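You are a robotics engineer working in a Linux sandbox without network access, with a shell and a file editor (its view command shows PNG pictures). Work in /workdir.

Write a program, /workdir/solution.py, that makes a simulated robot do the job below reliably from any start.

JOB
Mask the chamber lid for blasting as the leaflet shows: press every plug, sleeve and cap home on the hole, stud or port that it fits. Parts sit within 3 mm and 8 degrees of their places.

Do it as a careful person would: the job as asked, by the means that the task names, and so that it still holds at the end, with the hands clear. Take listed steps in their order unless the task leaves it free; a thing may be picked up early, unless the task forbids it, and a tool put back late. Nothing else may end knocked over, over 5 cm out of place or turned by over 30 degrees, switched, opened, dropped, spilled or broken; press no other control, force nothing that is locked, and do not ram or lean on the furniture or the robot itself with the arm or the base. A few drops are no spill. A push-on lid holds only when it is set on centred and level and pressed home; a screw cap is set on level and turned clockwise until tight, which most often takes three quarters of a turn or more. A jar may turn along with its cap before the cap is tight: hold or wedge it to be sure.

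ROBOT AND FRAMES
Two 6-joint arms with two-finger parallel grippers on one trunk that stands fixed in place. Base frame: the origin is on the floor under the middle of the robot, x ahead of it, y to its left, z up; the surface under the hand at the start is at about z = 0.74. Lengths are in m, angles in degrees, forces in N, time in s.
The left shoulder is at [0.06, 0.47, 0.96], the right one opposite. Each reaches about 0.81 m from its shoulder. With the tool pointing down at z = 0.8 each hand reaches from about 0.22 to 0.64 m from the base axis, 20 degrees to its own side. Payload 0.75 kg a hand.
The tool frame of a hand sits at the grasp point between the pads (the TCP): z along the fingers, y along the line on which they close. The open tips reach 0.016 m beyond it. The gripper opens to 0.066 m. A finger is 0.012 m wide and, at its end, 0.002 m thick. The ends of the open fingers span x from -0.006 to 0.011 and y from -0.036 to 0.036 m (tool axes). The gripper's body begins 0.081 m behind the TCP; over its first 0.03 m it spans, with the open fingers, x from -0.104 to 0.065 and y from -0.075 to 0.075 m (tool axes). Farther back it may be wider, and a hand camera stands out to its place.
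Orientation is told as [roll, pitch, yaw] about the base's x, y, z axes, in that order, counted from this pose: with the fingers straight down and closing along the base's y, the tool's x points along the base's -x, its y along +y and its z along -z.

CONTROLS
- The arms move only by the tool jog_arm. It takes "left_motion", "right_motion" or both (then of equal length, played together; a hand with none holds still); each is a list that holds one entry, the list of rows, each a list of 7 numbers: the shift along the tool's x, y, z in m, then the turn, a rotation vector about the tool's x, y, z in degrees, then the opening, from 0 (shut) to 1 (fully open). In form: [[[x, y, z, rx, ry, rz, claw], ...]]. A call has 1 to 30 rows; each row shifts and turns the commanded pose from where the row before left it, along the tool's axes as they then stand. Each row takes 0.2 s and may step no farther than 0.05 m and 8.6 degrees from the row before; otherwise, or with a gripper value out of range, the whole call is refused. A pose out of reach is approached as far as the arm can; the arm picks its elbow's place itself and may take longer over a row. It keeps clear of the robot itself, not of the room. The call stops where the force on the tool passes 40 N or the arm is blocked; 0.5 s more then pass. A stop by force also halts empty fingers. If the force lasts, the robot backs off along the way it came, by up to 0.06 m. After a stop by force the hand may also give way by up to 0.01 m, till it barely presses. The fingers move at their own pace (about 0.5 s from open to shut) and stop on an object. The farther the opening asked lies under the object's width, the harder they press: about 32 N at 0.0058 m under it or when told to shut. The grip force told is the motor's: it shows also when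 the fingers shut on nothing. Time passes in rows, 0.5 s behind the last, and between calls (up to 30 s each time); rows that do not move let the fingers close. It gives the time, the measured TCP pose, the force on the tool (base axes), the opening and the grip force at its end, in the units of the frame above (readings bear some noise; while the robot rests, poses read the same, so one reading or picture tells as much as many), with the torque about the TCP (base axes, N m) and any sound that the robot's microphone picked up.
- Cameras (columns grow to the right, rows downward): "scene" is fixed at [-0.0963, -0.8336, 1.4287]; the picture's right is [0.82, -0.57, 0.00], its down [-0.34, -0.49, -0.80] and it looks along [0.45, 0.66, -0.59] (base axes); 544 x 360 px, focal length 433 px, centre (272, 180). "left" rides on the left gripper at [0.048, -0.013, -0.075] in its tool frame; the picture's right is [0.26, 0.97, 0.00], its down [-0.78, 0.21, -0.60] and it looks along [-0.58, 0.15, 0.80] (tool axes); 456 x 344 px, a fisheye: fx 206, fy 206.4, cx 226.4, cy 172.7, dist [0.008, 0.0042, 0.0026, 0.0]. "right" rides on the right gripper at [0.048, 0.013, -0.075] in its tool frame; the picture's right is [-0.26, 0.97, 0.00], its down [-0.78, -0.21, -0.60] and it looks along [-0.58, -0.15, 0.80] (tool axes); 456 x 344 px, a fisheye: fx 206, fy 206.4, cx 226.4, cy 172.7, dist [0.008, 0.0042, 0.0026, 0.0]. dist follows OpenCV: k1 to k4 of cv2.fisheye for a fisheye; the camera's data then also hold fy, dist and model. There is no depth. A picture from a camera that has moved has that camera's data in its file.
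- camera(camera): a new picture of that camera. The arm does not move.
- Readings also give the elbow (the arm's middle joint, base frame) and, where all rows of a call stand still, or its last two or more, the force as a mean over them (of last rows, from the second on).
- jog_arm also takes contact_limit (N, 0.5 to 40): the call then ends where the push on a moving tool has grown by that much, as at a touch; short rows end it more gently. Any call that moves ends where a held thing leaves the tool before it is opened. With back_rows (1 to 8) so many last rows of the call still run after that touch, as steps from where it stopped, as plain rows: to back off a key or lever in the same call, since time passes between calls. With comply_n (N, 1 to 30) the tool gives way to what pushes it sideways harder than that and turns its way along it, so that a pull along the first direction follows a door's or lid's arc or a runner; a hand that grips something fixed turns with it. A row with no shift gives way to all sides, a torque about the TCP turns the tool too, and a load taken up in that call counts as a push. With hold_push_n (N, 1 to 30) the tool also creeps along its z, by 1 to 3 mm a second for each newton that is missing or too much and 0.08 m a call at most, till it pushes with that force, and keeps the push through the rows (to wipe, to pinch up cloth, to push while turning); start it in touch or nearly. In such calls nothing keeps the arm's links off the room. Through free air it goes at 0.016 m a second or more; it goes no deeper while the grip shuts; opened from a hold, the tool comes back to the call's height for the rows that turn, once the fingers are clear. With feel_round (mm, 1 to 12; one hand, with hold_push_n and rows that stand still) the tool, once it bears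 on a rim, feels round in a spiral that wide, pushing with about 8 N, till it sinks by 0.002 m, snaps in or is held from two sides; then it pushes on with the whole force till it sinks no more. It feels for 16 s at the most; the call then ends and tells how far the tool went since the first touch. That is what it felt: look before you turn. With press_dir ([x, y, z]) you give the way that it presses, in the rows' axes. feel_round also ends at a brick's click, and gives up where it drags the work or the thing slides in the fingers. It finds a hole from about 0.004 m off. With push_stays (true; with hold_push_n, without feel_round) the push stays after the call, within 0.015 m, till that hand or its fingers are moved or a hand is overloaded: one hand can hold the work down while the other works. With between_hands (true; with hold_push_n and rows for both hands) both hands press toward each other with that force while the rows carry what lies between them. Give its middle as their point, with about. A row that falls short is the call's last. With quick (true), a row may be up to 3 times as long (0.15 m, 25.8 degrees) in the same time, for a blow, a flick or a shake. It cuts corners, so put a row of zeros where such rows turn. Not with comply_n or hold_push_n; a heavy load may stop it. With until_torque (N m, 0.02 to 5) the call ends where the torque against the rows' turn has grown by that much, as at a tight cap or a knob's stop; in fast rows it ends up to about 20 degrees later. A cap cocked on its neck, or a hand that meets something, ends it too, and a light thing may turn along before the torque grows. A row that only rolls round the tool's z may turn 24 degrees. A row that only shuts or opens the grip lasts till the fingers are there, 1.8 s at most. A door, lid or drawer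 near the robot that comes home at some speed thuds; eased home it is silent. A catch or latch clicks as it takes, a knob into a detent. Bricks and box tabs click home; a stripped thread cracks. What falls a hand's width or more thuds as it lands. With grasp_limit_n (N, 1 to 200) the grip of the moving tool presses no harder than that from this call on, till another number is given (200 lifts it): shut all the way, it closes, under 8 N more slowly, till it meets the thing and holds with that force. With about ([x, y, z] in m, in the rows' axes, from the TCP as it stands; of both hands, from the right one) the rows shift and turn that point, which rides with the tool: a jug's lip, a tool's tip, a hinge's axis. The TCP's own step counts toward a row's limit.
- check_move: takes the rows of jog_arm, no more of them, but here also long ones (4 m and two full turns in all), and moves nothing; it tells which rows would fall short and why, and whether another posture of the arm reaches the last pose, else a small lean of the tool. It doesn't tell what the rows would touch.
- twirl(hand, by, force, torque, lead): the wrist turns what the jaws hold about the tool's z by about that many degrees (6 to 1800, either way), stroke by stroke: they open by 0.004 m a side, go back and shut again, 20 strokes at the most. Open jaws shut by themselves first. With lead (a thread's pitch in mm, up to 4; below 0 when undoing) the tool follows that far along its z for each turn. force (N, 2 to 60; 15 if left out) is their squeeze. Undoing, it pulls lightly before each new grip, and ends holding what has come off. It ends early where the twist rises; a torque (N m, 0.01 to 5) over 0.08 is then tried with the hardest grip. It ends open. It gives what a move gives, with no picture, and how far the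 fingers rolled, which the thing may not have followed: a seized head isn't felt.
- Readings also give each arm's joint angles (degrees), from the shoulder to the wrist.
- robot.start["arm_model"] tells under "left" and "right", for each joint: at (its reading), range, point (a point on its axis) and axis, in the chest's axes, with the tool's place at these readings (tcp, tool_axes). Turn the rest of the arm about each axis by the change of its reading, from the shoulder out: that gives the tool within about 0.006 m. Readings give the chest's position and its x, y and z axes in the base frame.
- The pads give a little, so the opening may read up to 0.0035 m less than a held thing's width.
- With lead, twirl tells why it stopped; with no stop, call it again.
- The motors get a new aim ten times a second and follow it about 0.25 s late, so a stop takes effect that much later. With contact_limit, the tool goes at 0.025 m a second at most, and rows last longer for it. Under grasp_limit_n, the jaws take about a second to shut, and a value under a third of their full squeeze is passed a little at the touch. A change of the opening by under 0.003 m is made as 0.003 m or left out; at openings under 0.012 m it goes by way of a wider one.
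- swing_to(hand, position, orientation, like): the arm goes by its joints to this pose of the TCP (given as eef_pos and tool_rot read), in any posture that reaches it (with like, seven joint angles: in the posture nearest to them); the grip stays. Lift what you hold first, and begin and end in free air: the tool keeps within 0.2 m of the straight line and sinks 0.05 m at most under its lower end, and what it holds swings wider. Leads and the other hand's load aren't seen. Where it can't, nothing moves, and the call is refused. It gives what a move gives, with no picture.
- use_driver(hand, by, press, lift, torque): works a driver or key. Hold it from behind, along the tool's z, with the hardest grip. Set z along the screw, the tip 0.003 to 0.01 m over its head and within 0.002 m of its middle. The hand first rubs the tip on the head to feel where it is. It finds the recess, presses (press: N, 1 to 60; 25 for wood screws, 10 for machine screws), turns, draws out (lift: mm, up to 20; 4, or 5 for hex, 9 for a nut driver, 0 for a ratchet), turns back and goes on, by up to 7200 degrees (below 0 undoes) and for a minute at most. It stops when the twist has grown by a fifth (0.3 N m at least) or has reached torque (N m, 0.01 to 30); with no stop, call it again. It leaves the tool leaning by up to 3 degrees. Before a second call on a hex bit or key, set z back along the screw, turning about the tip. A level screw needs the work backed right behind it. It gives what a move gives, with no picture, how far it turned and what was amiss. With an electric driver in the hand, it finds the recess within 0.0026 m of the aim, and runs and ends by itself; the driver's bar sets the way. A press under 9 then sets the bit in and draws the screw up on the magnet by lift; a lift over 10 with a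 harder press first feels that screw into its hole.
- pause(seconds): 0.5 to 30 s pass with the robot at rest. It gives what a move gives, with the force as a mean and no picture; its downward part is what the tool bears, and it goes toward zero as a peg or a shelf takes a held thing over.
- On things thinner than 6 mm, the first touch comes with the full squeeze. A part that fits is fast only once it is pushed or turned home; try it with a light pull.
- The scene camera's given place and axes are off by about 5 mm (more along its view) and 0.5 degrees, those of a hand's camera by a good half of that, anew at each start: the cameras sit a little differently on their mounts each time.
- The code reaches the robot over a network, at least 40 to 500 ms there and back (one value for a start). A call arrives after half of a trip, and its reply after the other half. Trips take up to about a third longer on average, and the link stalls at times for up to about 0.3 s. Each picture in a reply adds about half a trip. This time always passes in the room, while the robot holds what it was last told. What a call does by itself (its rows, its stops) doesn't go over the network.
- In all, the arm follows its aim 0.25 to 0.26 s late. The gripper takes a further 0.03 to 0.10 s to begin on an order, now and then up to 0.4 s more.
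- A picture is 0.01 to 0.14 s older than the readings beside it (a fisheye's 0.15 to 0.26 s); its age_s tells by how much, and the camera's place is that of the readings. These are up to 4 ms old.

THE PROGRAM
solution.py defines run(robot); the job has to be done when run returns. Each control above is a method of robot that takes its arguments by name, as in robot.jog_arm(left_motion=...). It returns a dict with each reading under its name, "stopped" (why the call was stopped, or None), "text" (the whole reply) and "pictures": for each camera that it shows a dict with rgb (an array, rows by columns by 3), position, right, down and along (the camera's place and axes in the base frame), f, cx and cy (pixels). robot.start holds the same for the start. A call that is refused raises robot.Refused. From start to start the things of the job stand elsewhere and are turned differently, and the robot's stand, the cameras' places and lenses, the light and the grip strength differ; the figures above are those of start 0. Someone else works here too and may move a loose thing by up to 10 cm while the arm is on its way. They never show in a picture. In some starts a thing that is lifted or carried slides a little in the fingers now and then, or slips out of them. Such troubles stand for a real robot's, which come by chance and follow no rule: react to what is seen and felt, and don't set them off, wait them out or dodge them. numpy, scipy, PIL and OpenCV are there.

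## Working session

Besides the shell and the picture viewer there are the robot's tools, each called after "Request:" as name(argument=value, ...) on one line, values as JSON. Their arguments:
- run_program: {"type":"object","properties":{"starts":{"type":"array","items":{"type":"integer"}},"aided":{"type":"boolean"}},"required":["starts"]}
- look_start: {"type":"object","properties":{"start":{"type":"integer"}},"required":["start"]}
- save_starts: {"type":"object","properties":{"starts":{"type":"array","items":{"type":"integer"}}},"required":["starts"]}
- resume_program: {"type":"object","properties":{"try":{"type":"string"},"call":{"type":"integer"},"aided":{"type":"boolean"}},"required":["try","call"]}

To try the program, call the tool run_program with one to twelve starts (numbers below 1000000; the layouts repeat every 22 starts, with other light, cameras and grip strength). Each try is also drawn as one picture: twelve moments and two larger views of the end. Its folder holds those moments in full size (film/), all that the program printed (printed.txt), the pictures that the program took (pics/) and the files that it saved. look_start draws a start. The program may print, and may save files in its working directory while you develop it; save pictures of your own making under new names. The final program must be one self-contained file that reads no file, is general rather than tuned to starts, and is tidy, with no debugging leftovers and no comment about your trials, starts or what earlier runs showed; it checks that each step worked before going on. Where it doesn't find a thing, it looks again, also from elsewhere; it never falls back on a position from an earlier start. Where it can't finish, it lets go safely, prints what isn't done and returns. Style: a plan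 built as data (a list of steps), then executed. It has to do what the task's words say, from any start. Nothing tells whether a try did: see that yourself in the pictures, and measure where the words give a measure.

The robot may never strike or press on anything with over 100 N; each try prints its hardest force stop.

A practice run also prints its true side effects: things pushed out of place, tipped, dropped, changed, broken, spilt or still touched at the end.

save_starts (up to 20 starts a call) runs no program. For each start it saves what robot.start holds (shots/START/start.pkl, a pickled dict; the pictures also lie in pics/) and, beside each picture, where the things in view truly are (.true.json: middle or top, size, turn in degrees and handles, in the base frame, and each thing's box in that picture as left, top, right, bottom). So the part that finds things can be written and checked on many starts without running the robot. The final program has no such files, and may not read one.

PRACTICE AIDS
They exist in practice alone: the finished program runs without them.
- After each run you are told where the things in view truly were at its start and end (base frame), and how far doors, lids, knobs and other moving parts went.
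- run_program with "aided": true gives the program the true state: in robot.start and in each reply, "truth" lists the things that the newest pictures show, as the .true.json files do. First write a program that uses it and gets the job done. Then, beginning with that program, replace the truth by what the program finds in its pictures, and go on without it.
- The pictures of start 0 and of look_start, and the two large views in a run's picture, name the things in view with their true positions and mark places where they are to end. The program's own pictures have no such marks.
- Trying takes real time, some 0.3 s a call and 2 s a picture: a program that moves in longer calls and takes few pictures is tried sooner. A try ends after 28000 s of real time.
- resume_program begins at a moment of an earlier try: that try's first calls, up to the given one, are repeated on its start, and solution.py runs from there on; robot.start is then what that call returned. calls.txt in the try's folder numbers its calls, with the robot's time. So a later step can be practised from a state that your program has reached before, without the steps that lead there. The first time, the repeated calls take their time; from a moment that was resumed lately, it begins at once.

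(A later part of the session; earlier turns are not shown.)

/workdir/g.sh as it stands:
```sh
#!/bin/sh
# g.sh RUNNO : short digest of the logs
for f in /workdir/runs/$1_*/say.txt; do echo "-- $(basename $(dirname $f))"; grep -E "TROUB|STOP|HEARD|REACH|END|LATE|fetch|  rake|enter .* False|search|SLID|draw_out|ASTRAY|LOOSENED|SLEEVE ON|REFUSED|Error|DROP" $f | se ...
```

Request:
run_program(starts=[299,300,301,302,303,304,305,306,307,308,309,310])

```text
start 299: the program ran to its end; ended at 1244 s after 619 calls; force stops 0; side effects: none; picture: runs/035_start299/film.png
truly, at the start (base frame, m): small masking plug middle [0.363, 0.265, 0.747], turned 151.0 degrees; small masking plug middle [0.291, 0.032, 0.747], turned -160.0 degrees; small masking plug middle [0.567, 0.306, 0.747], turned 122.0 degrees; small masking plug middle [0.491, 0.134, 0.747], turned 106.0 degrees; large masking plug middle [0.464, -0.133, 0.749], turned -45.0 degrees; large masking plug middle [0.405, -0.153, 0.749], turned -1.0 degrees; large masking plug middle [0.307, -0.085, 0.749], turned -10.0 degrees; stud sleeve middle [0.248, 0.091, 0.747], turned 147.0 degrees; stud sleeve middle [0.324, 0.456, 0.747], turned -119.0 degrees; slot plug middle [0.383, -0.198, 0.749], turned 1.0 degrees; wide port cap middle [0.258, 0.152, 0.747], turned 150.0 degrees; wide port cap middle [0.236, -0.023, 0.747], turned -116.0 degrees; narrow port cap middle [0.478, 0.294, 0.747], turned -53.0 degrees; narrow port cap middle [0.423, -0.264, 0.747], turned -106.0 degrees; leaflet middle [0.61, -0.206, 0.873], turned -90.0 degrees
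truly, at the end (base frame, m): small masking plug middle [0.449, -0.044, 0.78], turned -80.0 degrees; small masking plug middle [0.449, 0.164, 0.78], turned 70.0 degrees; small masking plug middle [0.341, -0.043, 0.781], turned -33.0 degrees; large masking plug middle [0.347, 0.008, 0.78], turned -171.0 degrees; large masking plug middle [0.347, 0.06, 0.78], turned -62.0 degrees; large masking plug middle [0.347, 0.112, 0.78], turned -102.0 degrees; stud sleeve middle [0.387, 0.004, 0.789], turned -148.0 degrees; stud sleeve middle [0.387, 0.116, 0.789], turned -175.0 degrees; slot plug middle [0.387, 0.06, 0.792], turned 89.0 degrees; wide port cap middle [0.433, 0.096, 0.806], turned -116.0 degrees; wide port cap middle [0.433, 0.024, 0.806], turned 10.0 degrees; narrow port cap middle [0.401, 0.171, 0.811], turned -42.0 degrees; narrow port cap middle [0.401, -0.051, 0.811], turned -46.0 degrees; pole rod middle [0.425, 0.787, 0.782], turned -90.0 degrees
The lid is masked.

start 300: the program ran to its end; ended at 1578 s after 728 calls; force stops 0; side effects: none; picture: runs/035_start300/film.png
truly, at the start (base frame, m): small masking plug middle [0.535, 0.287, 0.747], turned 132.0 degrees; small masking plug middle [0.496, 0.356, 0.747], turned 71.0 degrees; small masking plug middle [0.272, 0.107, 0.747], turned 155.0 degrees; small masking plug middle [0.417, 0.427, 0.747], turned 110.0 degrees; large masking plug middle [0.423, -0.268, 0.749], turned -120.0 degrees; large masking plug middle [0.506, -0.405, 0.749], turned -110.0 degrees; large masking plug middle [0.345, -0.132, 0.749], turned -119.0 degrees; stud sleeve middle [0.479, 0.206, 0.747], turned 103.0 degrees; stud sleeve middle [0.274, 0.296, 0.747], turned -97.0 degrees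; slot plug middle [0.27, -0.325, 0.749], turned 63.0 degrees; wide port cap middle [0.319, 0.039, 0.747], turned -40.0 degrees; wide port cap middle [0.55, 0.025, 0.747], turned -131.0 degrees; narrow port cap middle [0.609, 0.121, 0.747], turned 65.0 degrees; narrow port cap middle [0.286, -0.077, 0.747], turned -52.0 degrees; leaflet middle [0.664, -0.251, 0.873], turned -88.0 degrees
truly, at the end (base frame, m): small masking plug middle [0.499, -0.094, 0.78], turned 99.0 degrees; small masking plug middle [0.499, 0.114, 0.78], turned 94.0 degrees; small masking plug middle [0.391, -0.094, 0.78], turned 163.0 degrees; small masking plug middle [0.391, 0.114, 0.78], turned -163.0 degrees; large masking plug middle [0.397, 0.01, 0.78], turned -171.0 degrees; large masking plug middle [0.397, 0.062, 0.78], turned -95.0 degrees; large masking plug middle [0.397, -0.042, 0.78], turned 179.0 degrees; stud sleeve middle [0.437, -0.046, 0.789], turned 148.0 degrees; stud sleeve middle [0.437, 0.066, 0.789], turned -168.0 degrees; slot plug middle [0.437, 0.01, 0.792], turned 90.0 degrees; wide port cap middle [0.483, 0.046, 0.806], turned 13.0 degrees; wide port cap middle [0.483, -0.026, 0.806], turned -176.0 degrees; narrow port cap middle [0.451, -0.101, 0.811], turned 158.0 degrees; narrow port cap middle [0.451, 0.121, 0.811], turned 106.0 degrees; pole rod middle [0.475, 0.737, 0.782], turned -90.0 degrees
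The lid is masked.

start 301: the program ran to its end; ended at 1422 s after 715 calls; force stops 0; side effects: none; picture: runs/035_start301/film.png
truly, at the start (base frame, m): small masking plug middle [0.286, 0.459, 0.747], turned 55.0 degrees; small masking plug middle [0.578, 0.389, 0.747], turned 151.0 degrees; small masking plug middle [0.47, 0.198, 0.747], turned -38.0 degrees; small masking plug middle [0.291, 0.046, 0.747], turned 105.0 degrees; large masking plug middle [0.59, 0.042, 0.749], turned 4.0 degrees; large masking plug middle [0.314, -0.142, 0.749], turned -57.0 degrees; large masking plug middle [0.287, -0.071, 0.749], turned -161.0 degrees; stud sleeve middle [0.256, 0.348, 0.747], turned -105.0 degrees; stud sleeve middle [0.286, 0.26, 0.747], turned 151.0 degrees; slot plug middle [0.307, -0.338, 0.75], turned 80.0 degrees; wide port cap middle [0.417, 0.281, 0.747], turned 163.0 degrees; wide port cap middle [0.421, -0.407, 0.747], turned 100.0 degrees; narrow port cap middle [0.667, 0.196, 0.747], turned -27.0 degrees; narrow port cap middle [0.472, -0.207, 0.747], turned -121.0 degrees; leaflet middle [0.648, -0.283, 0.873], turned -90.0 degrees
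truly, at the end (base frame, m): small masking plug middle [0.499, 0.114, 0.78], turned 73.0 degrees; small masking plug middle [0.499, -0.094, 0.78], turned 158.0 degrees; small masking plug middle [0.391, -0.094, 0.78], turned 138.0 degrees; small masking plug middle [0.391, 0.114, 0.78], turned 54.0 degrees; large masking plug middle [0.397, -0.042, 0.78], turned 167.0 degrees; large masking plug middle [0.397, 0.01, 0.78], turned -171.0 degrees; large masking plug middle [0.397, 0.062, 0.78], turned 152.0 degrees; stud sleeve middle [0.437, -0.046, 0.789], turned 174.0 degrees; stud sleeve middle [0.437, 0.066, 0.789], turned -177.0 degrees; slot plug middle [0.437, 0.01, 0.792], turned 90.0 degrees; wide port cap middle [0.483, -0.026, 0.806], turned -38.0 degrees; wide port cap middle [0.483, 0.046, 0.806], turned -179.0 degrees; narrow port cap middle [0.451, 0.121, 0.811], turned 76.0 degrees; narrow port cap middle [0.451, -0.101, 0.811], turned -175.0 degrees; leaflet middle [0.648, -0.283, 0.873], turned -90.0 degrees
The lid is masked.

start 302: the program ran to its end; ended at 1743 s after 723 calls; force stops 0; side effects: none; picture: runs/035_start302/film.png
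truly, at the start (base frame, m): small masking plug middle [0.354, 0.177, 0.747], turned -31.0 degrees; small masking plug middle [0.536, -0.039, 0.747], turned -150.0 degrees; small masking plug middle [0.373, -0.119, 0.747], turned 171.0 degrees; small masking plug middle [0.292, -0.098, 0.747], turned 158.0 degrees; large masking plug middle [0.308, -0.507, 0.749], turned -151.0 degrees; large masking plug middle [0.452, -0.675, 0.749], turned -112.0 degrees; large masking plug middle [0.364, -0.403, 0.749], turned 95.0 degrees; stud sleeve middle [0.621, -0.287, 0.747], turned -66.0 degrees; stud sleeve middle [0.329, -0.014, 0.747], turned -123.0 degrees; slot plug middle [0.326, -0.317, 0.749], turned 63.0 degrees; wide port cap middle [0.36, -0.242, 0.747], turned 57.0 degrees; wide port cap middle [0.468, -0.54, 0.747], turned -166.0 degrees; narrow port cap middle [0.632, -0.205, 0.747], turned -102.0 degrees; narrow port cap middle [0.55, -0.428, 0.747], turned 141.0 degrees; leaflet middle [0.703, -0.542, 0.873], turned -91.0 degrees
truly, at the end (base frame, m): small masking plug middle [0.441, -0.136, 0.78], turned 72.0 degrees; small masking plug middle [0.441, -0.344, 0.78], turned -59.0 degrees; small masking plug middle [0.549, -0.136, 0.78], turned 81.0 degrees; small masking plug middle [0.549, -0.344, 0.78], turned -100.0 degrees; large masking plug middle [0.447, -0.292, 0.781], turned 162.0 degrees; large masking plug middle [0.447, -0.188, 0.78], turned 160.0 degrees; large masking plug middle [0.447, -0.24, 0.78], turned -5.0 degrees; stud sleeve middle [0.487, -0.296, 0.789], turned 173.0 degrees; stud sleeve middle [0.487, -0.184, 0.789], turned -97.0 degrees; slot plug middle [0.487, -0.24, 0.792], turned 90.0 degrees; wide port cap middle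 [0.533, -0.276, 0.806], turned -103.0 degrees; wide port cap middle [0.533, -0.204, 0.806], turned 17.0 degrees; narrow port cap middle [0.501, -0.351, 0.811], turned 142.0 degrees; narrow port cap middle [0.501, -0.129, 0.811], turned -82.0 degrees; pole rod middle [0.525, 0.487, 0.782], turned -90.0 degrees; pole rod middle [0.525, 0.539, 0.782], turned -90.0 degrees
The lid is masked.

start 303: the program ran to its end; ended at 1641 s after 746 calls; force stops 3, the hardest at 50 N; side effects: none; picture: runs/035_start303/film.png
truly, at the start (base frame, m): small masking plug middle [0.425, 0.285, 0.747], turned 112.0 degrees; small masking plug middle [0.368, 0.303, 0.747], turned 97.0 degrees; small masking plug middle [0.341, 0.036, 0.747], turned 121.0 degrees; small masking plug middle [0.308, 0.215, 0.747], turned 132.0 degrees; large masking plug middle [0.281, -0.213, 0.749], turned -23.0 degrees; large masking plug middle [0.509, -0.355, 0.749], turned -11.0 degrees; large masking plug middle [0.402, -0.383, 0.749], turned 22.0 degrees; stud sleeve middle [0.558, 0.202, 0.747], turned 110.0 degrees; stud sleeve middle [0.298, -0.129, 0.747], turned -174.0 degrees; slot plug middle [0.309, -0.035, 0.749], turned -37.0 degrees; wide port cap middle [0.505, 0.117, 0.747], turned -5.0 degrees; wide port cap middle [0.289, -0.477, 0.747], turned 120.0 degrees; narrow port cap middle [0.401, 0.136, 0.747], turned 70.0 degrees; narrow port cap middle [0.436, -0.295, 0.747], turned -92.0 degrees; leaflet middle [0.66, -0.334, 0.873], turned -90.0 degrees
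truly, at the end (base frame, m): small masking plug middle [0.499, -0.194, 0.78], turned 119.0 degrees; small masking plug middle [0.391, -0.194, 0.78], turned 17.0 degrees; small masking plug middle [0.499, 0.014, 0.781], turned 100.0 degrees; small masking plug middle [0.392, 0.014, 0.781], turned 81.0 degrees; large masking plug middle [0.397, -0.09, 0.781], turned 162.0 degrees; large masking plug middle [0.397, -0.142, 0.78], turned 160.0 degrees; large masking plug middle [0.397, -0.038, 0.78], turned 171.0 degrees; stud sleeve middle [0.437, -0.146, 0.789], turned 137.0 degrees; stud sleeve middle [0.437, -0.034, 0.789], turned -155.0 degrees; slot plug middle [0.437, -0.09, 0.792], turned 90.0 degrees; wide port cap middle [0.483, -0.054, 0.806], turned 7.0 degrees; wide port cap middle [0.483, -0.126, 0.806], turned -154.0 degrees; narrow port cap middle [0.451, 0.021, 0.811], turned -121.0 degrees; narrow port cap middle [0.451, -0.201, 0.811], turned -93.0 degrees; leaflet middle [0.645, -0.359, 0.873], turned -81.0 degrees
The lid is masked.

start 304: the program ran to its end; ended at 1618 s after 748 calls; force stops 0; side effects: none; picture: runs/035_start304/film.png
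truly, at the start (base frame, m): small masking plug middle [0.637, 0.189, 0.747], turned -39.0 degrees; small masking plug middle [0.33, 0.253, 0.747], turned -177.0 degrees; small masking plug middle [0.611, 0.112, 0.747], turned 33.0 degrees; small masking plug middle [0.531, 0.194, 0.747], turned 107.0 degrees; large masking plug middle [0.314, -0.112, 0.749], turned -55.0 degrees; large masking plug middle [0.509, -0.226, 0.749], turned 119.0 degrees; large masking plug middle [0.493, -0.339, 0.749], turned -96.0 degrees; stud sleeve middle [0.522, 0.338, 0.747], turned 4.0 degrees; stud sleeve middle [0.378, 0.112, 0.747], turned 76.0 degrees; slot plug middle [0.529, -0.25, 0.749], turned -53.0 degrees; wide port cap middle [0.338, -0.024, 0.747], turned -162.0 degrees; wide port cap middle [0.491, -0.461, 0.747], turned -9.0 degrees; narrow port cap middle [0.468, 0.315, 0.747], turned -163.0 degrees; narrow port cap middle [0.634, -0.035, 0.747], turned -121.0 degrees
truly, at the end (base frame, m): small masking plug middle [0.44, -0.144, 0.781], turned 150.0 degrees; small masking plug middle [0.549, 0.064, 0.78], turned 112.0 degrees; small masking plug middle [0.441, 0.064, 0.78], turned 166.0 degrees; small masking plug middle [0.549, -0.144, 0.78], turned 140.0 degrees; large masking plug middle [0.447, -0.04, 0.781], turned 176.0 degrees; large masking plug middle [0.447, -0.092, 0.78], turned 122.0 degrees; large masking plug middle [0.447, 0.012, 0.781], turned -90.0 degrees; stud sleeve middle [0.487, 0.016, 0.789], turned -175.0 degrees; stud sleeve middle [0.487, -0.096, 0.789], turned 177.0 degrees; slot plug middle [0.487, -0.04, 0.792], turned 90.0 degrees; wide port cap middle [0.533, -0.076, 0.806], turned 151.0 degrees; wide port cap middle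 [0.533, -0.004, 0.806], turned -77.0 degrees; narrow port cap middle [0.501, 0.071, 0.811], turned 170.0 degrees; narrow port cap middle [0.501, -0.151, 0.811], turned 128.0 degrees; pole rod middle [0.525, 0.687, 0.782], turned -90.0 degrees; pole rod middle [0.525, 0.739, 0.782], turned -90.0 degrees
The lid is masked.

start 305: the program ran to its end; ended at 1486 s after 707 calls; force stops 0; side effects: none; picture: runs/035_start305/film.png
truly, at the start (base frame, m): small masking plug middle [0.597, 0.174, 0.747], turned 103.0 degrees; small masking plug middle [0.357, 0.336, 0.747], turned 77.0 degrees; small masking plug middle [0.431, 0.173, 0.747], turned -173.0 degrees; small masking plug middle [0.309, 0.243, 0.747], turned 154.0 degrees; large masking plug middle [0.383, -0.024, 0.749], turned 90.0 degrees; large masking plug middle [0.593, 0.023, 0.749], turned 140.0 degrees; large masking plug middle [0.347, -0.175, 0.749], turned 93.0 degrees; stud sleeve middle [0.529, 0.252, 0.747], turned 10.0 degrees; stud sleeve middle [0.369, 0.059, 0.747], turned -35.0 degrees; slot plug middle [0.314, -0.096, 0.749], turned 89.0 degrees; wide port cap middle [0.731, 0.218, 0.747], turned 60.0 degrees; wide port cap middle [0.346, 0.129, 0.747], turned -69.0 degrees; narrow port cap middle [0.459, 0.403, 0.747], turned -118.0 degrees; narrow port cap middle [0.479, -0.333, 0.747], turned -8.0 degrees; leaflet middle [0.694, -0.277, 0.873], turned -89.0 degrees
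truly, at the end (base frame, m): small masking plug middle [0.549, -0.094, 0.78], turned 114.0 degrees; small masking plug middle [0.441, -0.094, 0.781], turned -171.0 degrees; small masking plug middle [0.441, 0.114, 0.78], turned -158.0 degrees; small masking plug middle [0.549, 0.113, 0.78], turned 84.0 degrees; large masking plug middle [0.447, 0.062, 0.781], turned 98.0 degrees; large masking plug middle [0.447, -0.042, 0.78], turned 78.0 degrees; large masking plug middle [0.447, 0.01, 0.781], turned -163.0 degrees; stud sleeve middle [0.487, 0.066, 0.789], turned 179.0 degrees; stud sleeve middle [0.487, -0.046, 0.789], turned 157.0 degrees; slot plug middle [0.487, 0.01, 0.792], turned 90.0 degrees; wide port cap middle [0.533, -0.026, 0.806], turned 44.0 degrees; wide port cap middle [0.533, 0.046, 0.806], turned -11.0 degrees; narrow port cap middle [0.501, 0.121, 0.811], turned -104.0 degrees; narrow port cap middle [0.501, -0.101, 0.811], turned -34.0 degrees; pole rod middle [0.525, 0.737, 0.782], turned -90.0 degrees
The lid is masked.

start 306: the program ran to its end; ended at 1609 s after 776 calls; force stops 0; side effects: none; picture: runs/035_start306/film.png
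truly, at the start (base frame, m): small masking plug middle [0.503, 0.39, 0.747], turned -66.0 degrees; small masking plug middle [0.389, 0.381, 0.747], turned 112.0 degrees; small masking plug middle [0.428, 0.05, 0.747], turned 174.0 degrees; small masking plug middle [0.444, 0.007, 0.747], turned 13.0 degrees; large masking plug middle [0.367, -0.37, 0.749], turned -125.0 degrees; large masking plug middle [0.346, -0.21, 0.749], turned -112.0 degrees; stud sleeve middle [0.638, 0.406, 0.747], turned -115.0 degrees; stud sleeve middle [0.517, 0.258, 0.747], turned 96.0 degrees; slot plug middle [0.361, -0.11, 0.749], turned 153.0 degrees; wide port cap middle [0.638, 0.224, 0.747], turned 147.0 degrees; wide port cap middle [0.507, -0.334, 0.747], turned 178.0 degrees; narrow port cap middle [0.529, 0.319, 0.747], turned -98.0 degrees; narrow port cap middle [0.378, -0.266, 0.747], turned -17.0 degrees
truly, at the end (base frame, m): small masking plug middle [0.599, 0.114, 0.78], turned 104.0 degrees; small masking plug middle [0.49, 0.114, 0.781], turned 0.0 degrees; small masking plug middle [0.599, -0.094, 0.78], turned -84.0 degrees; small masking plug middle [0.491, -0.094, 0.78], turned -166.0 degrees; large masking plug middle [0.497, 0.01, 0.78], turned -149.0 degrees; large masking plug middle [0.497, 0.062, 0.78], turned -147.0 degrees; large masking plug middle [0.498, -0.042, 0.781], turned -164.0 degrees; stud sleeve middle [0.537, -0.046, 0.789], turned -158.0 degrees; stud sleeve middle [0.537, 0.066, 0.789], turned -175.0 degrees; slot plug middle [0.537, 0.01, 0.792], turned 90.0 degrees; wide port cap middle [0.583, -0.026, 0.806], turned 46.0 degrees; wide port cap middle [0.583, 0.046, 0.806], turned -106.0 degrees; narrow port cap middle [0.551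, 0.121, 0.811], turned 180.0 degrees; narrow port cap middle [0.551, -0.101, 0.811], turned -141.0 degrees
The lid is masked.

start 307: the program ran to its end; ended at 1848 s after 780 calls; force stops 2, the hardest at 40 N; side effects: none; picture: runs/035_start307/film.png
truly, at the start (base frame, m): small masking plug middle [0.531, 0.076, 0.747], turned -41.0 degrees; small masking plug middle [0.401, 0.022, 0.747], turned -142.0 degrees; small masking plug middle [0.551, 0.16, 0.747], turned 106.0 degrees; small masking plug middle [0.47, 0.157, 0.747], turned 30.0 degrees; large masking plug middle [0.325, -0.128, 0.749], turned 58.0 degrees; large masking plug middle [0.411, -0.393, 0.749], turned -129.0 degrees; large masking plug middle [0.458, -0.48, 0.749], turned 128.0 degrees; stud sleeve middle [0.268, 0.201, 0.747], turned 24.0 degrees; slot plug middle [0.286, -0.51, 0.749], turned -16.0 degrees; wide port cap middle [0.476, 0.304, 0.747], turned -102.0 degrees; wide port cap middle [0.4, -0.334, 0.747], turned -176.0 degrees; narrow port cap middle [0.283, 0.13, 0.747], turned -155.0 degrees; narrow port cap middle [0.29, -0.231, 0.747], turned -110.0 degrees; leaflet middle [0.668, -0.393, 0.873], turned -90.0 degrees
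truly, at the end (base frame, m): small masking plug middle [0.391, -0.244, 0.78], turned 103.0 degrees; small masking plug middle [0.499, -0.244, 0.781], turned 68.0 degrees; small masking plug middle [0.391, -0.036, 0.78], turned 60.0 degrees; small masking plug middle [0.499, -0.036, 0.78], turned 95.0 degrees; large masking plug middle [0.397, -0.192, 0.78], turned 132.0 degrees; large masking plug middle [0.397, -0.088, 0.78], turned 167.0 degrees; large masking plug middle [0.397, -0.14, 0.78], turned 138.0 degrees; stud sleeve middle [0.437, -0.196, 0.789], turned 140.0 degrees; stud sleeve middle [0.437, -0.084, 0.789], turned 177.0 degrees; slot plug middle [0.437, -0.14, 0.792], turned 90.0 degrees; wide port cap middle [0.483, -0.176, 0.806], turned -2.0 degrees; wide port cap middle [0.483, -0.104, 0.806], turned -100.0 degrees; narrow port cap middle [0.451, -0.029, 0.811], turned 128.0 degrees; narrow port cap middle [0.451, -0.251, 0.811], turned 38.0 degrees; filament middle [0.39, 0.549, 0.756], turned -90.0 degrees; pole rod middle [0.475, 0.587, 0.782], turned -90.0 degrees
The lid is masked.

start 308: the program ran to its end; ended at 1626 s after 756 calls; force stops 0; side effects: none; picture: runs/035_start308/film.png
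truly, at the start (base frame, m): small masking plug middle [0.26, 0.234, 0.747], turned -28.0 degrees; small masking plug middle [0.484, 0.042, 0.747], turned -162.0 degrees; small masking plug middle [0.539, -0.086, 0.747], turned 98.0 degrees; small masking plug middle [0.468, 0.143, 0.747], turned 161.0 degrees; large masking plug middle [0.269, -0.126, 0.749], turned 148.0 degrees; large masking plug middle [0.348, -0.503, 0.749], turned -94.0 degrees; large masking plug middle [0.487, -0.315, 0.749], turned 50.0 degrees; stud sleeve middle [0.552, -0.138, 0.747], turned 26.0 degrees; stud sleeve middle [0.329, 0.235, 0.747], turned -11.0 degrees; slot plug middle [0.299, -0.388, 0.749], turned 166.0 degrees; wide port cap middle [0.612, -0.038, 0.747], turned -178.0 degrees; wide port cap middle [0.309, -0.231, 0.747], turned 69.0 degrees; narrow port cap middle [0.317, 0.355, 0.747], turned 40.0 degrees; narrow port cap middle [0.428, -0.403, 0.747], turned -36.0 degrees
truly, at the end (base frame, m): small masking plug middle [0.499, -0.036, 0.78], turned 108.0 degrees; small masking plug middle [0.391, -0.036, 0.78], turned 90.0 degrees; small masking plug middle [0.391, -0.244, 0.781], turned -81.0 degrees; small masking plug middle [0.499, -0.244, 0.78], turned -76.0 degrees; large masking plug middle [0.397, -0.14, 0.78], turned 128.0 degrees; large masking plug middle [0.397, -0.088, 0.78], turned -171.0 degrees; large masking plug middle [0.397, -0.192, 0.781], turned 174.0 degrees; stud sleeve middle [0.437, -0.084, 0.789], turned -158.0 degrees; stud sleeve middle [0.437, -0.196, 0.789], turned 170.0 degrees; slot plug middle [0.437, -0.14, 0.792], turned 90.0 degrees; wide port cap middle [0.483, -0.176, 0.806], turned -18.0 degrees; wide port cap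 middle [0.483, -0.104, 0.806], turned -57.0 degrees; narrow port cap middle [0.451, -0.029, 0.811], turned -132.0 degrees; narrow port cap middle [0.451, -0.251, 0.811], turned 138.0 degrees; pole rod middle [0.475, 0.587, 0.782], turned -90.0 degrees; pole rod middle [0.475, 0.639, 0.782], turned -90.0 degrees
The lid is masked.

start 309: the program ran to its end; ended at 1434 s after 715 calls; force stops 0; side effects: none; picture: runs/035_start309/film.png
truly, at the start (base frame, m): small masking plug middle [0.569, 0.335, 0.747], turned -19.0 degrees; small masking plug middle [0.494, 0.287, 0.747], turned -175.0 degrees; small masking plug middle [0.551, 0.238, 0.747], turned -60.0 degrees; small masking plug middle [0.36, 0.112, 0.747], turned 151.0 degrees; large masking plug middle [0.604, -0.236, 0.749], turned -132.0 degrees; large masking plug middle [0.443, -0.042, 0.749], turned -105.0 degrees; large masking plug middle [0.367, -0.063, 0.749], turned -104.0 degrees; stud sleeve middle [0.371, 0.399, 0.747], turned 170.0 degrees; stud sleeve middle [0.391, 0.058, 0.747], turned 62.0 degrees; slot plug middle [0.381, -0.407, 0.749], turned 175.0 degrees; wide port cap middle [0.518, 0.16, 0.747], turned 114.0 degrees; wide port cap middle [0.419, -0.145, 0.747], turned -111.0 degrees; narrow port cap middle [0.359, 0.305, 0.747], turned -90.0 degrees; narrow port cap middle [0.55, -0.293, 0.747], turned -29.0 degrees
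truly, at the end (base frame, m): small masking plug middle [0.491, -0.145, 0.78], turned -99.0 degrees; small masking plug middle [0.599, 0.064, 0.78], turned 111.0 degrees; small masking plug middle [0.491, 0.064, 0.78], turned 148.0 degrees; large masking plug middle [0.497, -0.092, 0.78], turned -177.0 degrees; large masking plug middle [0.497, 0.012, 0.78], turned -164.0 degrees; large masking plug middle [0.497, -0.04, 0.78], turned -165.0 degrees; stud sleeve middle [0.537, 0.016, 0.789], turned 164.0 degrees; stud sleeve middle [0.537, -0.096, 0.789], turned 175.0 degrees; slot plug middle [0.537, -0.04, 0.792], turned 90.0 degrees; wide port cap middle [0.583, -0.004, 0.806], turned 148.0 degrees; wide port cap middle [0.583, -0.076, 0.806], turned -169.0 degrees; narrow port cap middle [0.551, 0.071, 0.811], turned 56.0 degrees; narrow port cap middle [0.551, -0.151, 0.811], turned -137.0 degrees; pole rod middle [0.575, 0.687, 0.782], turned -90.0 degrees
The lid is masked.

start 310: the program ran to its end; ended at 1652 s after 714 calls; force stops 0; side effects: none; picture: runs/035_start310/film.png
truly, at the start (base frame, m): small masking plug middle [0.339, 0.427, 0.747], turned -124.0 degrees; small masking plug middle [0.332, -0.024, 0.747], turned 137.0 degrees; small masking plug middle [0.365, 0.376, 0.747], turned 120.0 degrees; large masking plug middle [0.483, -0.239, 0.749], turned 172.0 degrees; large masking plug middle [0.262, -0.064, 0.749], turned 155.0 degrees; large masking plug middle [0.534, -0.215, 0.749], turned 139.0 degrees; stud sleeve middle [0.302, 0.06, 0.747], turned 153.0 degrees; slot plug middle [0.346, -0.128, 0.749], turned 102.0 degrees; wide port cap middle [0.451, 0.298, 0.747], turned 179.0 degrees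; wide port cap middle [0.278, -0.129, 0.747], turned -171.0 degrees; narrow port cap middle [0.519, 0.386, 0.747], turned 85.0 degrees; narrow port cap middle [0.271, -0.344, 0.747], turned 9.0 degrees; leaflet middle [0.667, -0.332, 0.873], turned -90.0 degrees
truly, at the end (base frame, m): small masking plug middle [0.499, 0.064, 0.78], turned 101.0 degrees; small masking plug middle [0.391, 0.064, 0.78], turned 58.0 degrees; small masking plug middle [0.499, -0.144, 0.78], turned 145.0 degrees; small masking plug middle [0.391, -0.144, 0.781], turned 79.0 degrees; large masking plug middle [0.397, -0.04, 0.78], turned 175.0 degrees; large masking plug middle [0.397, 0.012, 0.78], turned 169.0 degrees; large masking plug middle [0.397, -0.092, 0.78], turned 169.0 degrees; stud sleeve middle [0.437, 0.016, 0.789], turned -177.0 degrees; stud sleeve middle [0.437, -0.096, 0.789], turned 166.0 degrees; slot plug middle [0.436, -0.04, 0.793], turned 90.0 degrees; wide port cap middle [0.483, -0.076, 0.806], turned 154.0 degrees; wide port cap middle [0.483, -0.004, 0.806], turned 133.0 degrees; narrow port cap middle [0.451, 0.071, 0.811], turned 63.0 degrees; narrow port cap middle [0.451, -0.151, 0.811], turned 137.0 degrees; pole rod middle [0.475, 0.687, 0.782], turned -90.0 degrees; leaflet middle [0.667, -0.332, 0.873], turned -90.0 degrees
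The lid is masked.
```

```bash
cd /workdir; ./g.sh 035 900
```

```text
-- 035_start299
 ! 179 take a small plug is not as it was seen; search 180;END 619 t 1243.7 cpu 64 MB 313 unfilled [];

-- 035_start300
 fetch 64 red [105.7, 15.9]; rake 66; fetch 74 red [105.4, 48.0];END 728 t 1578.2 cpu 94 MB 502 unfilled [];

-- 035_start301
 ! 157 line_up the small plug sits awkwardly in the hand; ! 210 take a small plug is not as it was seen; search 210; fetch 357 blue [145.0, 31.7];END 715 t 1422.0 cpu 73 MB 315 unfilled [];

-- 035_start302
 REACH 135 take right hand out of reach, approached as far as the arm can: row 4 (row 4: the arm would meet the robot's body; short by 0.007 m and 0.0 degre; ! 175 take a small plug is not as it was seen; search 175; fetch 455 white [127.9, -48.9];END 723 t 1742.6 cpu 86 MB 504 unfilled [];

-- 035_start303
 STOPPED 53 survey; STOPPED 55 survey; STOPPED 57 survey; fetch 614 red [-156.1, -387.2];END 746 t 1640.7 cpu 74 MB 498 unfilled [];

-- 035_start304
 fetch 68 yellow [139.7, 5.4]; rake 70; fetch 79 yellow [118.0, -32.5]; fetch 192 green [115.6, 150.3]; fetch 237 green [141.6, 229.5];END 748 t 1617.7 cpu 105 MB 348 unfilled [];

-- 035_start305
 fetch 53 blue [98.5, 12.6]; rake 55; fetch 64 blue [98.8, 34.5]; rake 66; fetch 347 blue [105.9, 58.6];END 707 t 1485.5 cpu 112 MB 383 unfilled [];

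-- 035_start306
 ! 173 take a small plug is not as it was seen; fetch 625 red [92.3, 214.0];END 776 t 1608.5 cpu 75 MB 333 unfilled [];

-- 035_start307
 STOPPED 116 press; fetch 229 green [83.8, 216.4]; STOPPED 342 press; ASTRAY 447 check_ends [-0.8, -0.4, 1.2, -0.3, -0.6, 0.6];END 780 t 1847.9 cpu 72 MB 358 unfilled [];

-- 035_start308
 ! 106 take a small plug is not as it was seen; fetch 194 green [93.9, 52.9]; fetch 396 white [106.1, 2.8]; fetch 509 orange [-145.2, -248.2]; fetch 623 red [167.6, 102.1];END 756 t 1625.9 cpu 105 MB 423 unfilled [];

-- 035_start309
END 715 t 1433.7 cpu 64 MB 333 unfilled [];

-- 035_start310
 ! 61 take a small plug is not as it was seen;END 714 t 1652.3 cpu 78 MB 723 unfilled [];
```

View /workdir/runs/035_start303/film.png

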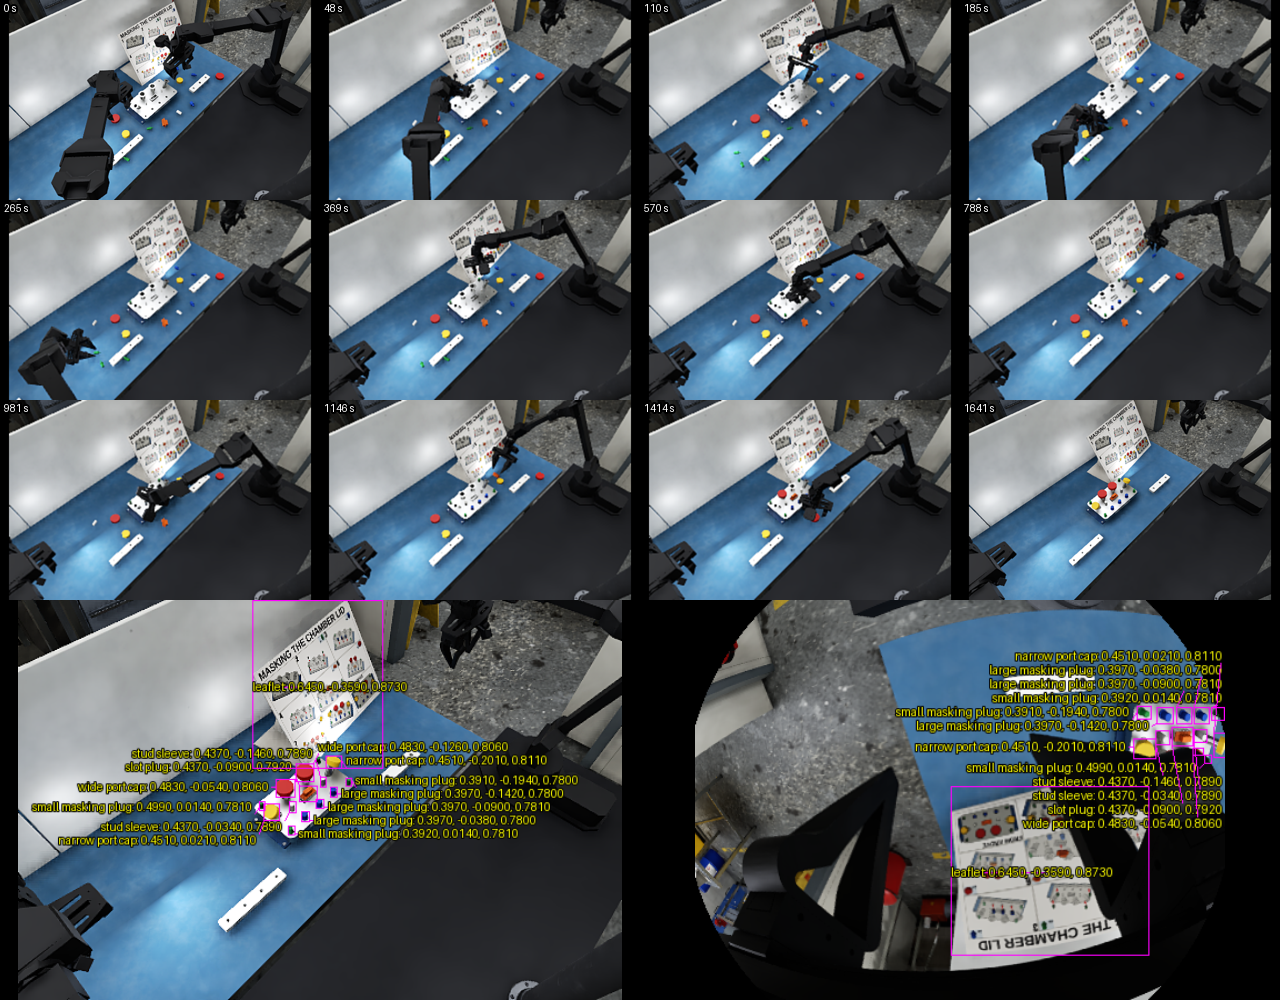

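```bash
cd /workdir && head -12 runs/035_start303/say.txt | cut -c1-260; python t21.py runs/035_start303 44 64 | cut -c1-220; cat t21.py
```

```text
   STOPPED 53 survey stopped in row 7 (right hand): the force on the tool passed its limit at 48 N (the readings are from after the stop); the commanded pose is now the measured one
   STOPPED 55 survey stopped in row 5 (right hand): the force on the tool passed its limit at 49 N (the readings are from after the stop); the commanded pose is now the measured one
   STOPPED 57 survey stopped in row 6 (right hand): the force on the tool passed its limit at 50 N (the readings are from after the stop); the commanded pose is now the measured one
survey 66 [4, 3, 2, 1, 2, 2] 2 1 2119
  gather 66
  rough 1.1 right lean 3 slope 0 open 57
  awkward None
== rear left corner hole 66 t 163.0
 route 66 [-104.4, 125.8] 4.2 ['l b-60 l35 w22>seat'] 1s
  refit 68 0.87 [-0.3, 0.2, -1.2] -1
  refit 73 0.88 [-0.1, -0.1, -0.8] 0
  took 82 12.7
45 survey jog 12 121.3 [ 19.5 -50.5  89.1] F [ 3.  0. -2.] M [-0.03, 0.03, -0.09] o 66.0 0.1 [] 
46 cam survey
47 survey jog 16 126.1 [   4.9 -409.5  106. ] F [ 2.  0. -2.] M [-0.01, -0.01, -0.08] o 66.0 0.0 [] 
48 cam survey
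49 survey jog 9 129.2 [-138.5 -384.   103.4] F [ 4. -1. -1.] M [-0.02, 0.02, -0.05] o 66.0 0.1 [] 
50 cam survey
51 survey jog 14 133.5 [ 146.9 -366.4  102. ] F [-3. -0.  0.] M [0.03, 0.06, 0.03] o 66.0 0.0 [] 
52 cam survey
53 survey jog 8 136.2 [ 195.2 -415.   119. ] F [-10.   0.   6.] M [-0.07, -0.22, -0.31] o 64.7 0.1 [] stopped in row 7 (right hand): the force on the tool passed its limit at 48 N (the readings are from after the stop); 
54 survey swi  137.2 [ 195.7 -415.5  119.1] F [-1.  0.  3.] M [-0.06, -0.13, -0.08] o 61.3 0.1 [] 
55 survey jog 6 139.0 [ 198.9 -418.7  123.7] F [-10.  -1.   7.] M [-0.15, -0.15, -0.39] o 64.8 0.1 [] stopped in row 5 (right hand): the force on the tool passed its limit at 49 N (the readings are from after the stop); 
56 survey swi  140.1 [ 198.  -419.7  122.9] F [-2. -0.  2.] M [-0.12, -0.11, -0.07] o 61.6 0.0 [] 
57 survey jog 8 142.3 [ 194.5 -428.4  122. ] F [-5. -0.  8.] M [-0.09, -0.05, 0.0] o 64.6 0.1 [] stopped in row 6 (right hand): the force on the tool passed its limit at 50 N (the readings are from after the stop); the c
58 survey swi  143.4 [ 193.4 -428.9  121.8] F [-2.  0.  2.] M [0.0, -0.05, -0.17] o 61.3 0.1 [] 
59 survey jog 7 145.7 [ 199.8 -471.6  170.6] F [ 0.  1. -2.] M [0.0, -0.02, -0.01] o 66.0 0.1 [] 
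60 cam survey
61 survey jog 11 149.4 [  85.3 -318.2  104. ] F [ 5. -0. -1.] M [0.05, 0.06, -0.06] o 66.0 0.0 [] 
62 cam survey
63 survey jog 30 156.8 [-126.5 -387.2  283.8] F [ 1. -0. -2.] M [0.03, -0.08, -0.09] o 66.0 0.1 [] 
64 survey jog 2 158.1 [-128.9 -388.6  286.6] F [ 0. -1. -2.] M [0.04, 0.01, -0.04] o 66.0 0.1 [] 
from dev import *
L=load(sys.argv[1]); a,b=int(sys.argv[2]),int(sys.argv[3])
cal=Calibration(np.eye(4)); held=None
for n,l in enumerate(L[:b]):
    if l['kind']=='cam':
        cal.x=l['x']
        if 'held' in l: held=l['held'][1]
        if n>=a: print(n+1,'cam',l['tag'])
        continue
    if n<a: continue
    h=l['h']; r=l['r']; q=np.array(r[h+'_joint angles'])[[0,1,3,4,5,6]]*DEG*JOINT_SENSE[h]
    T=inverse(cal.lid())@cal.tool(h,q); P=T@held if held is not None else T
    print(n+1,l['tag'][:8],l['kind'][:3],len(l['k'][h+'_motion'][0]) if l['kind']=='jog_arm' else '',round(r['clock'],1),np.round(P[:3,3]/MM,1),'F',np.round(r[h+'_ft_force']),'M',r[h+'_moment'],'o',round(r[h+'_opening']/MM,1),r[h+'_grasp_force'],[x for x in r['text'].split('\n') if 'heard' in x],r['stopped'] or '')
```

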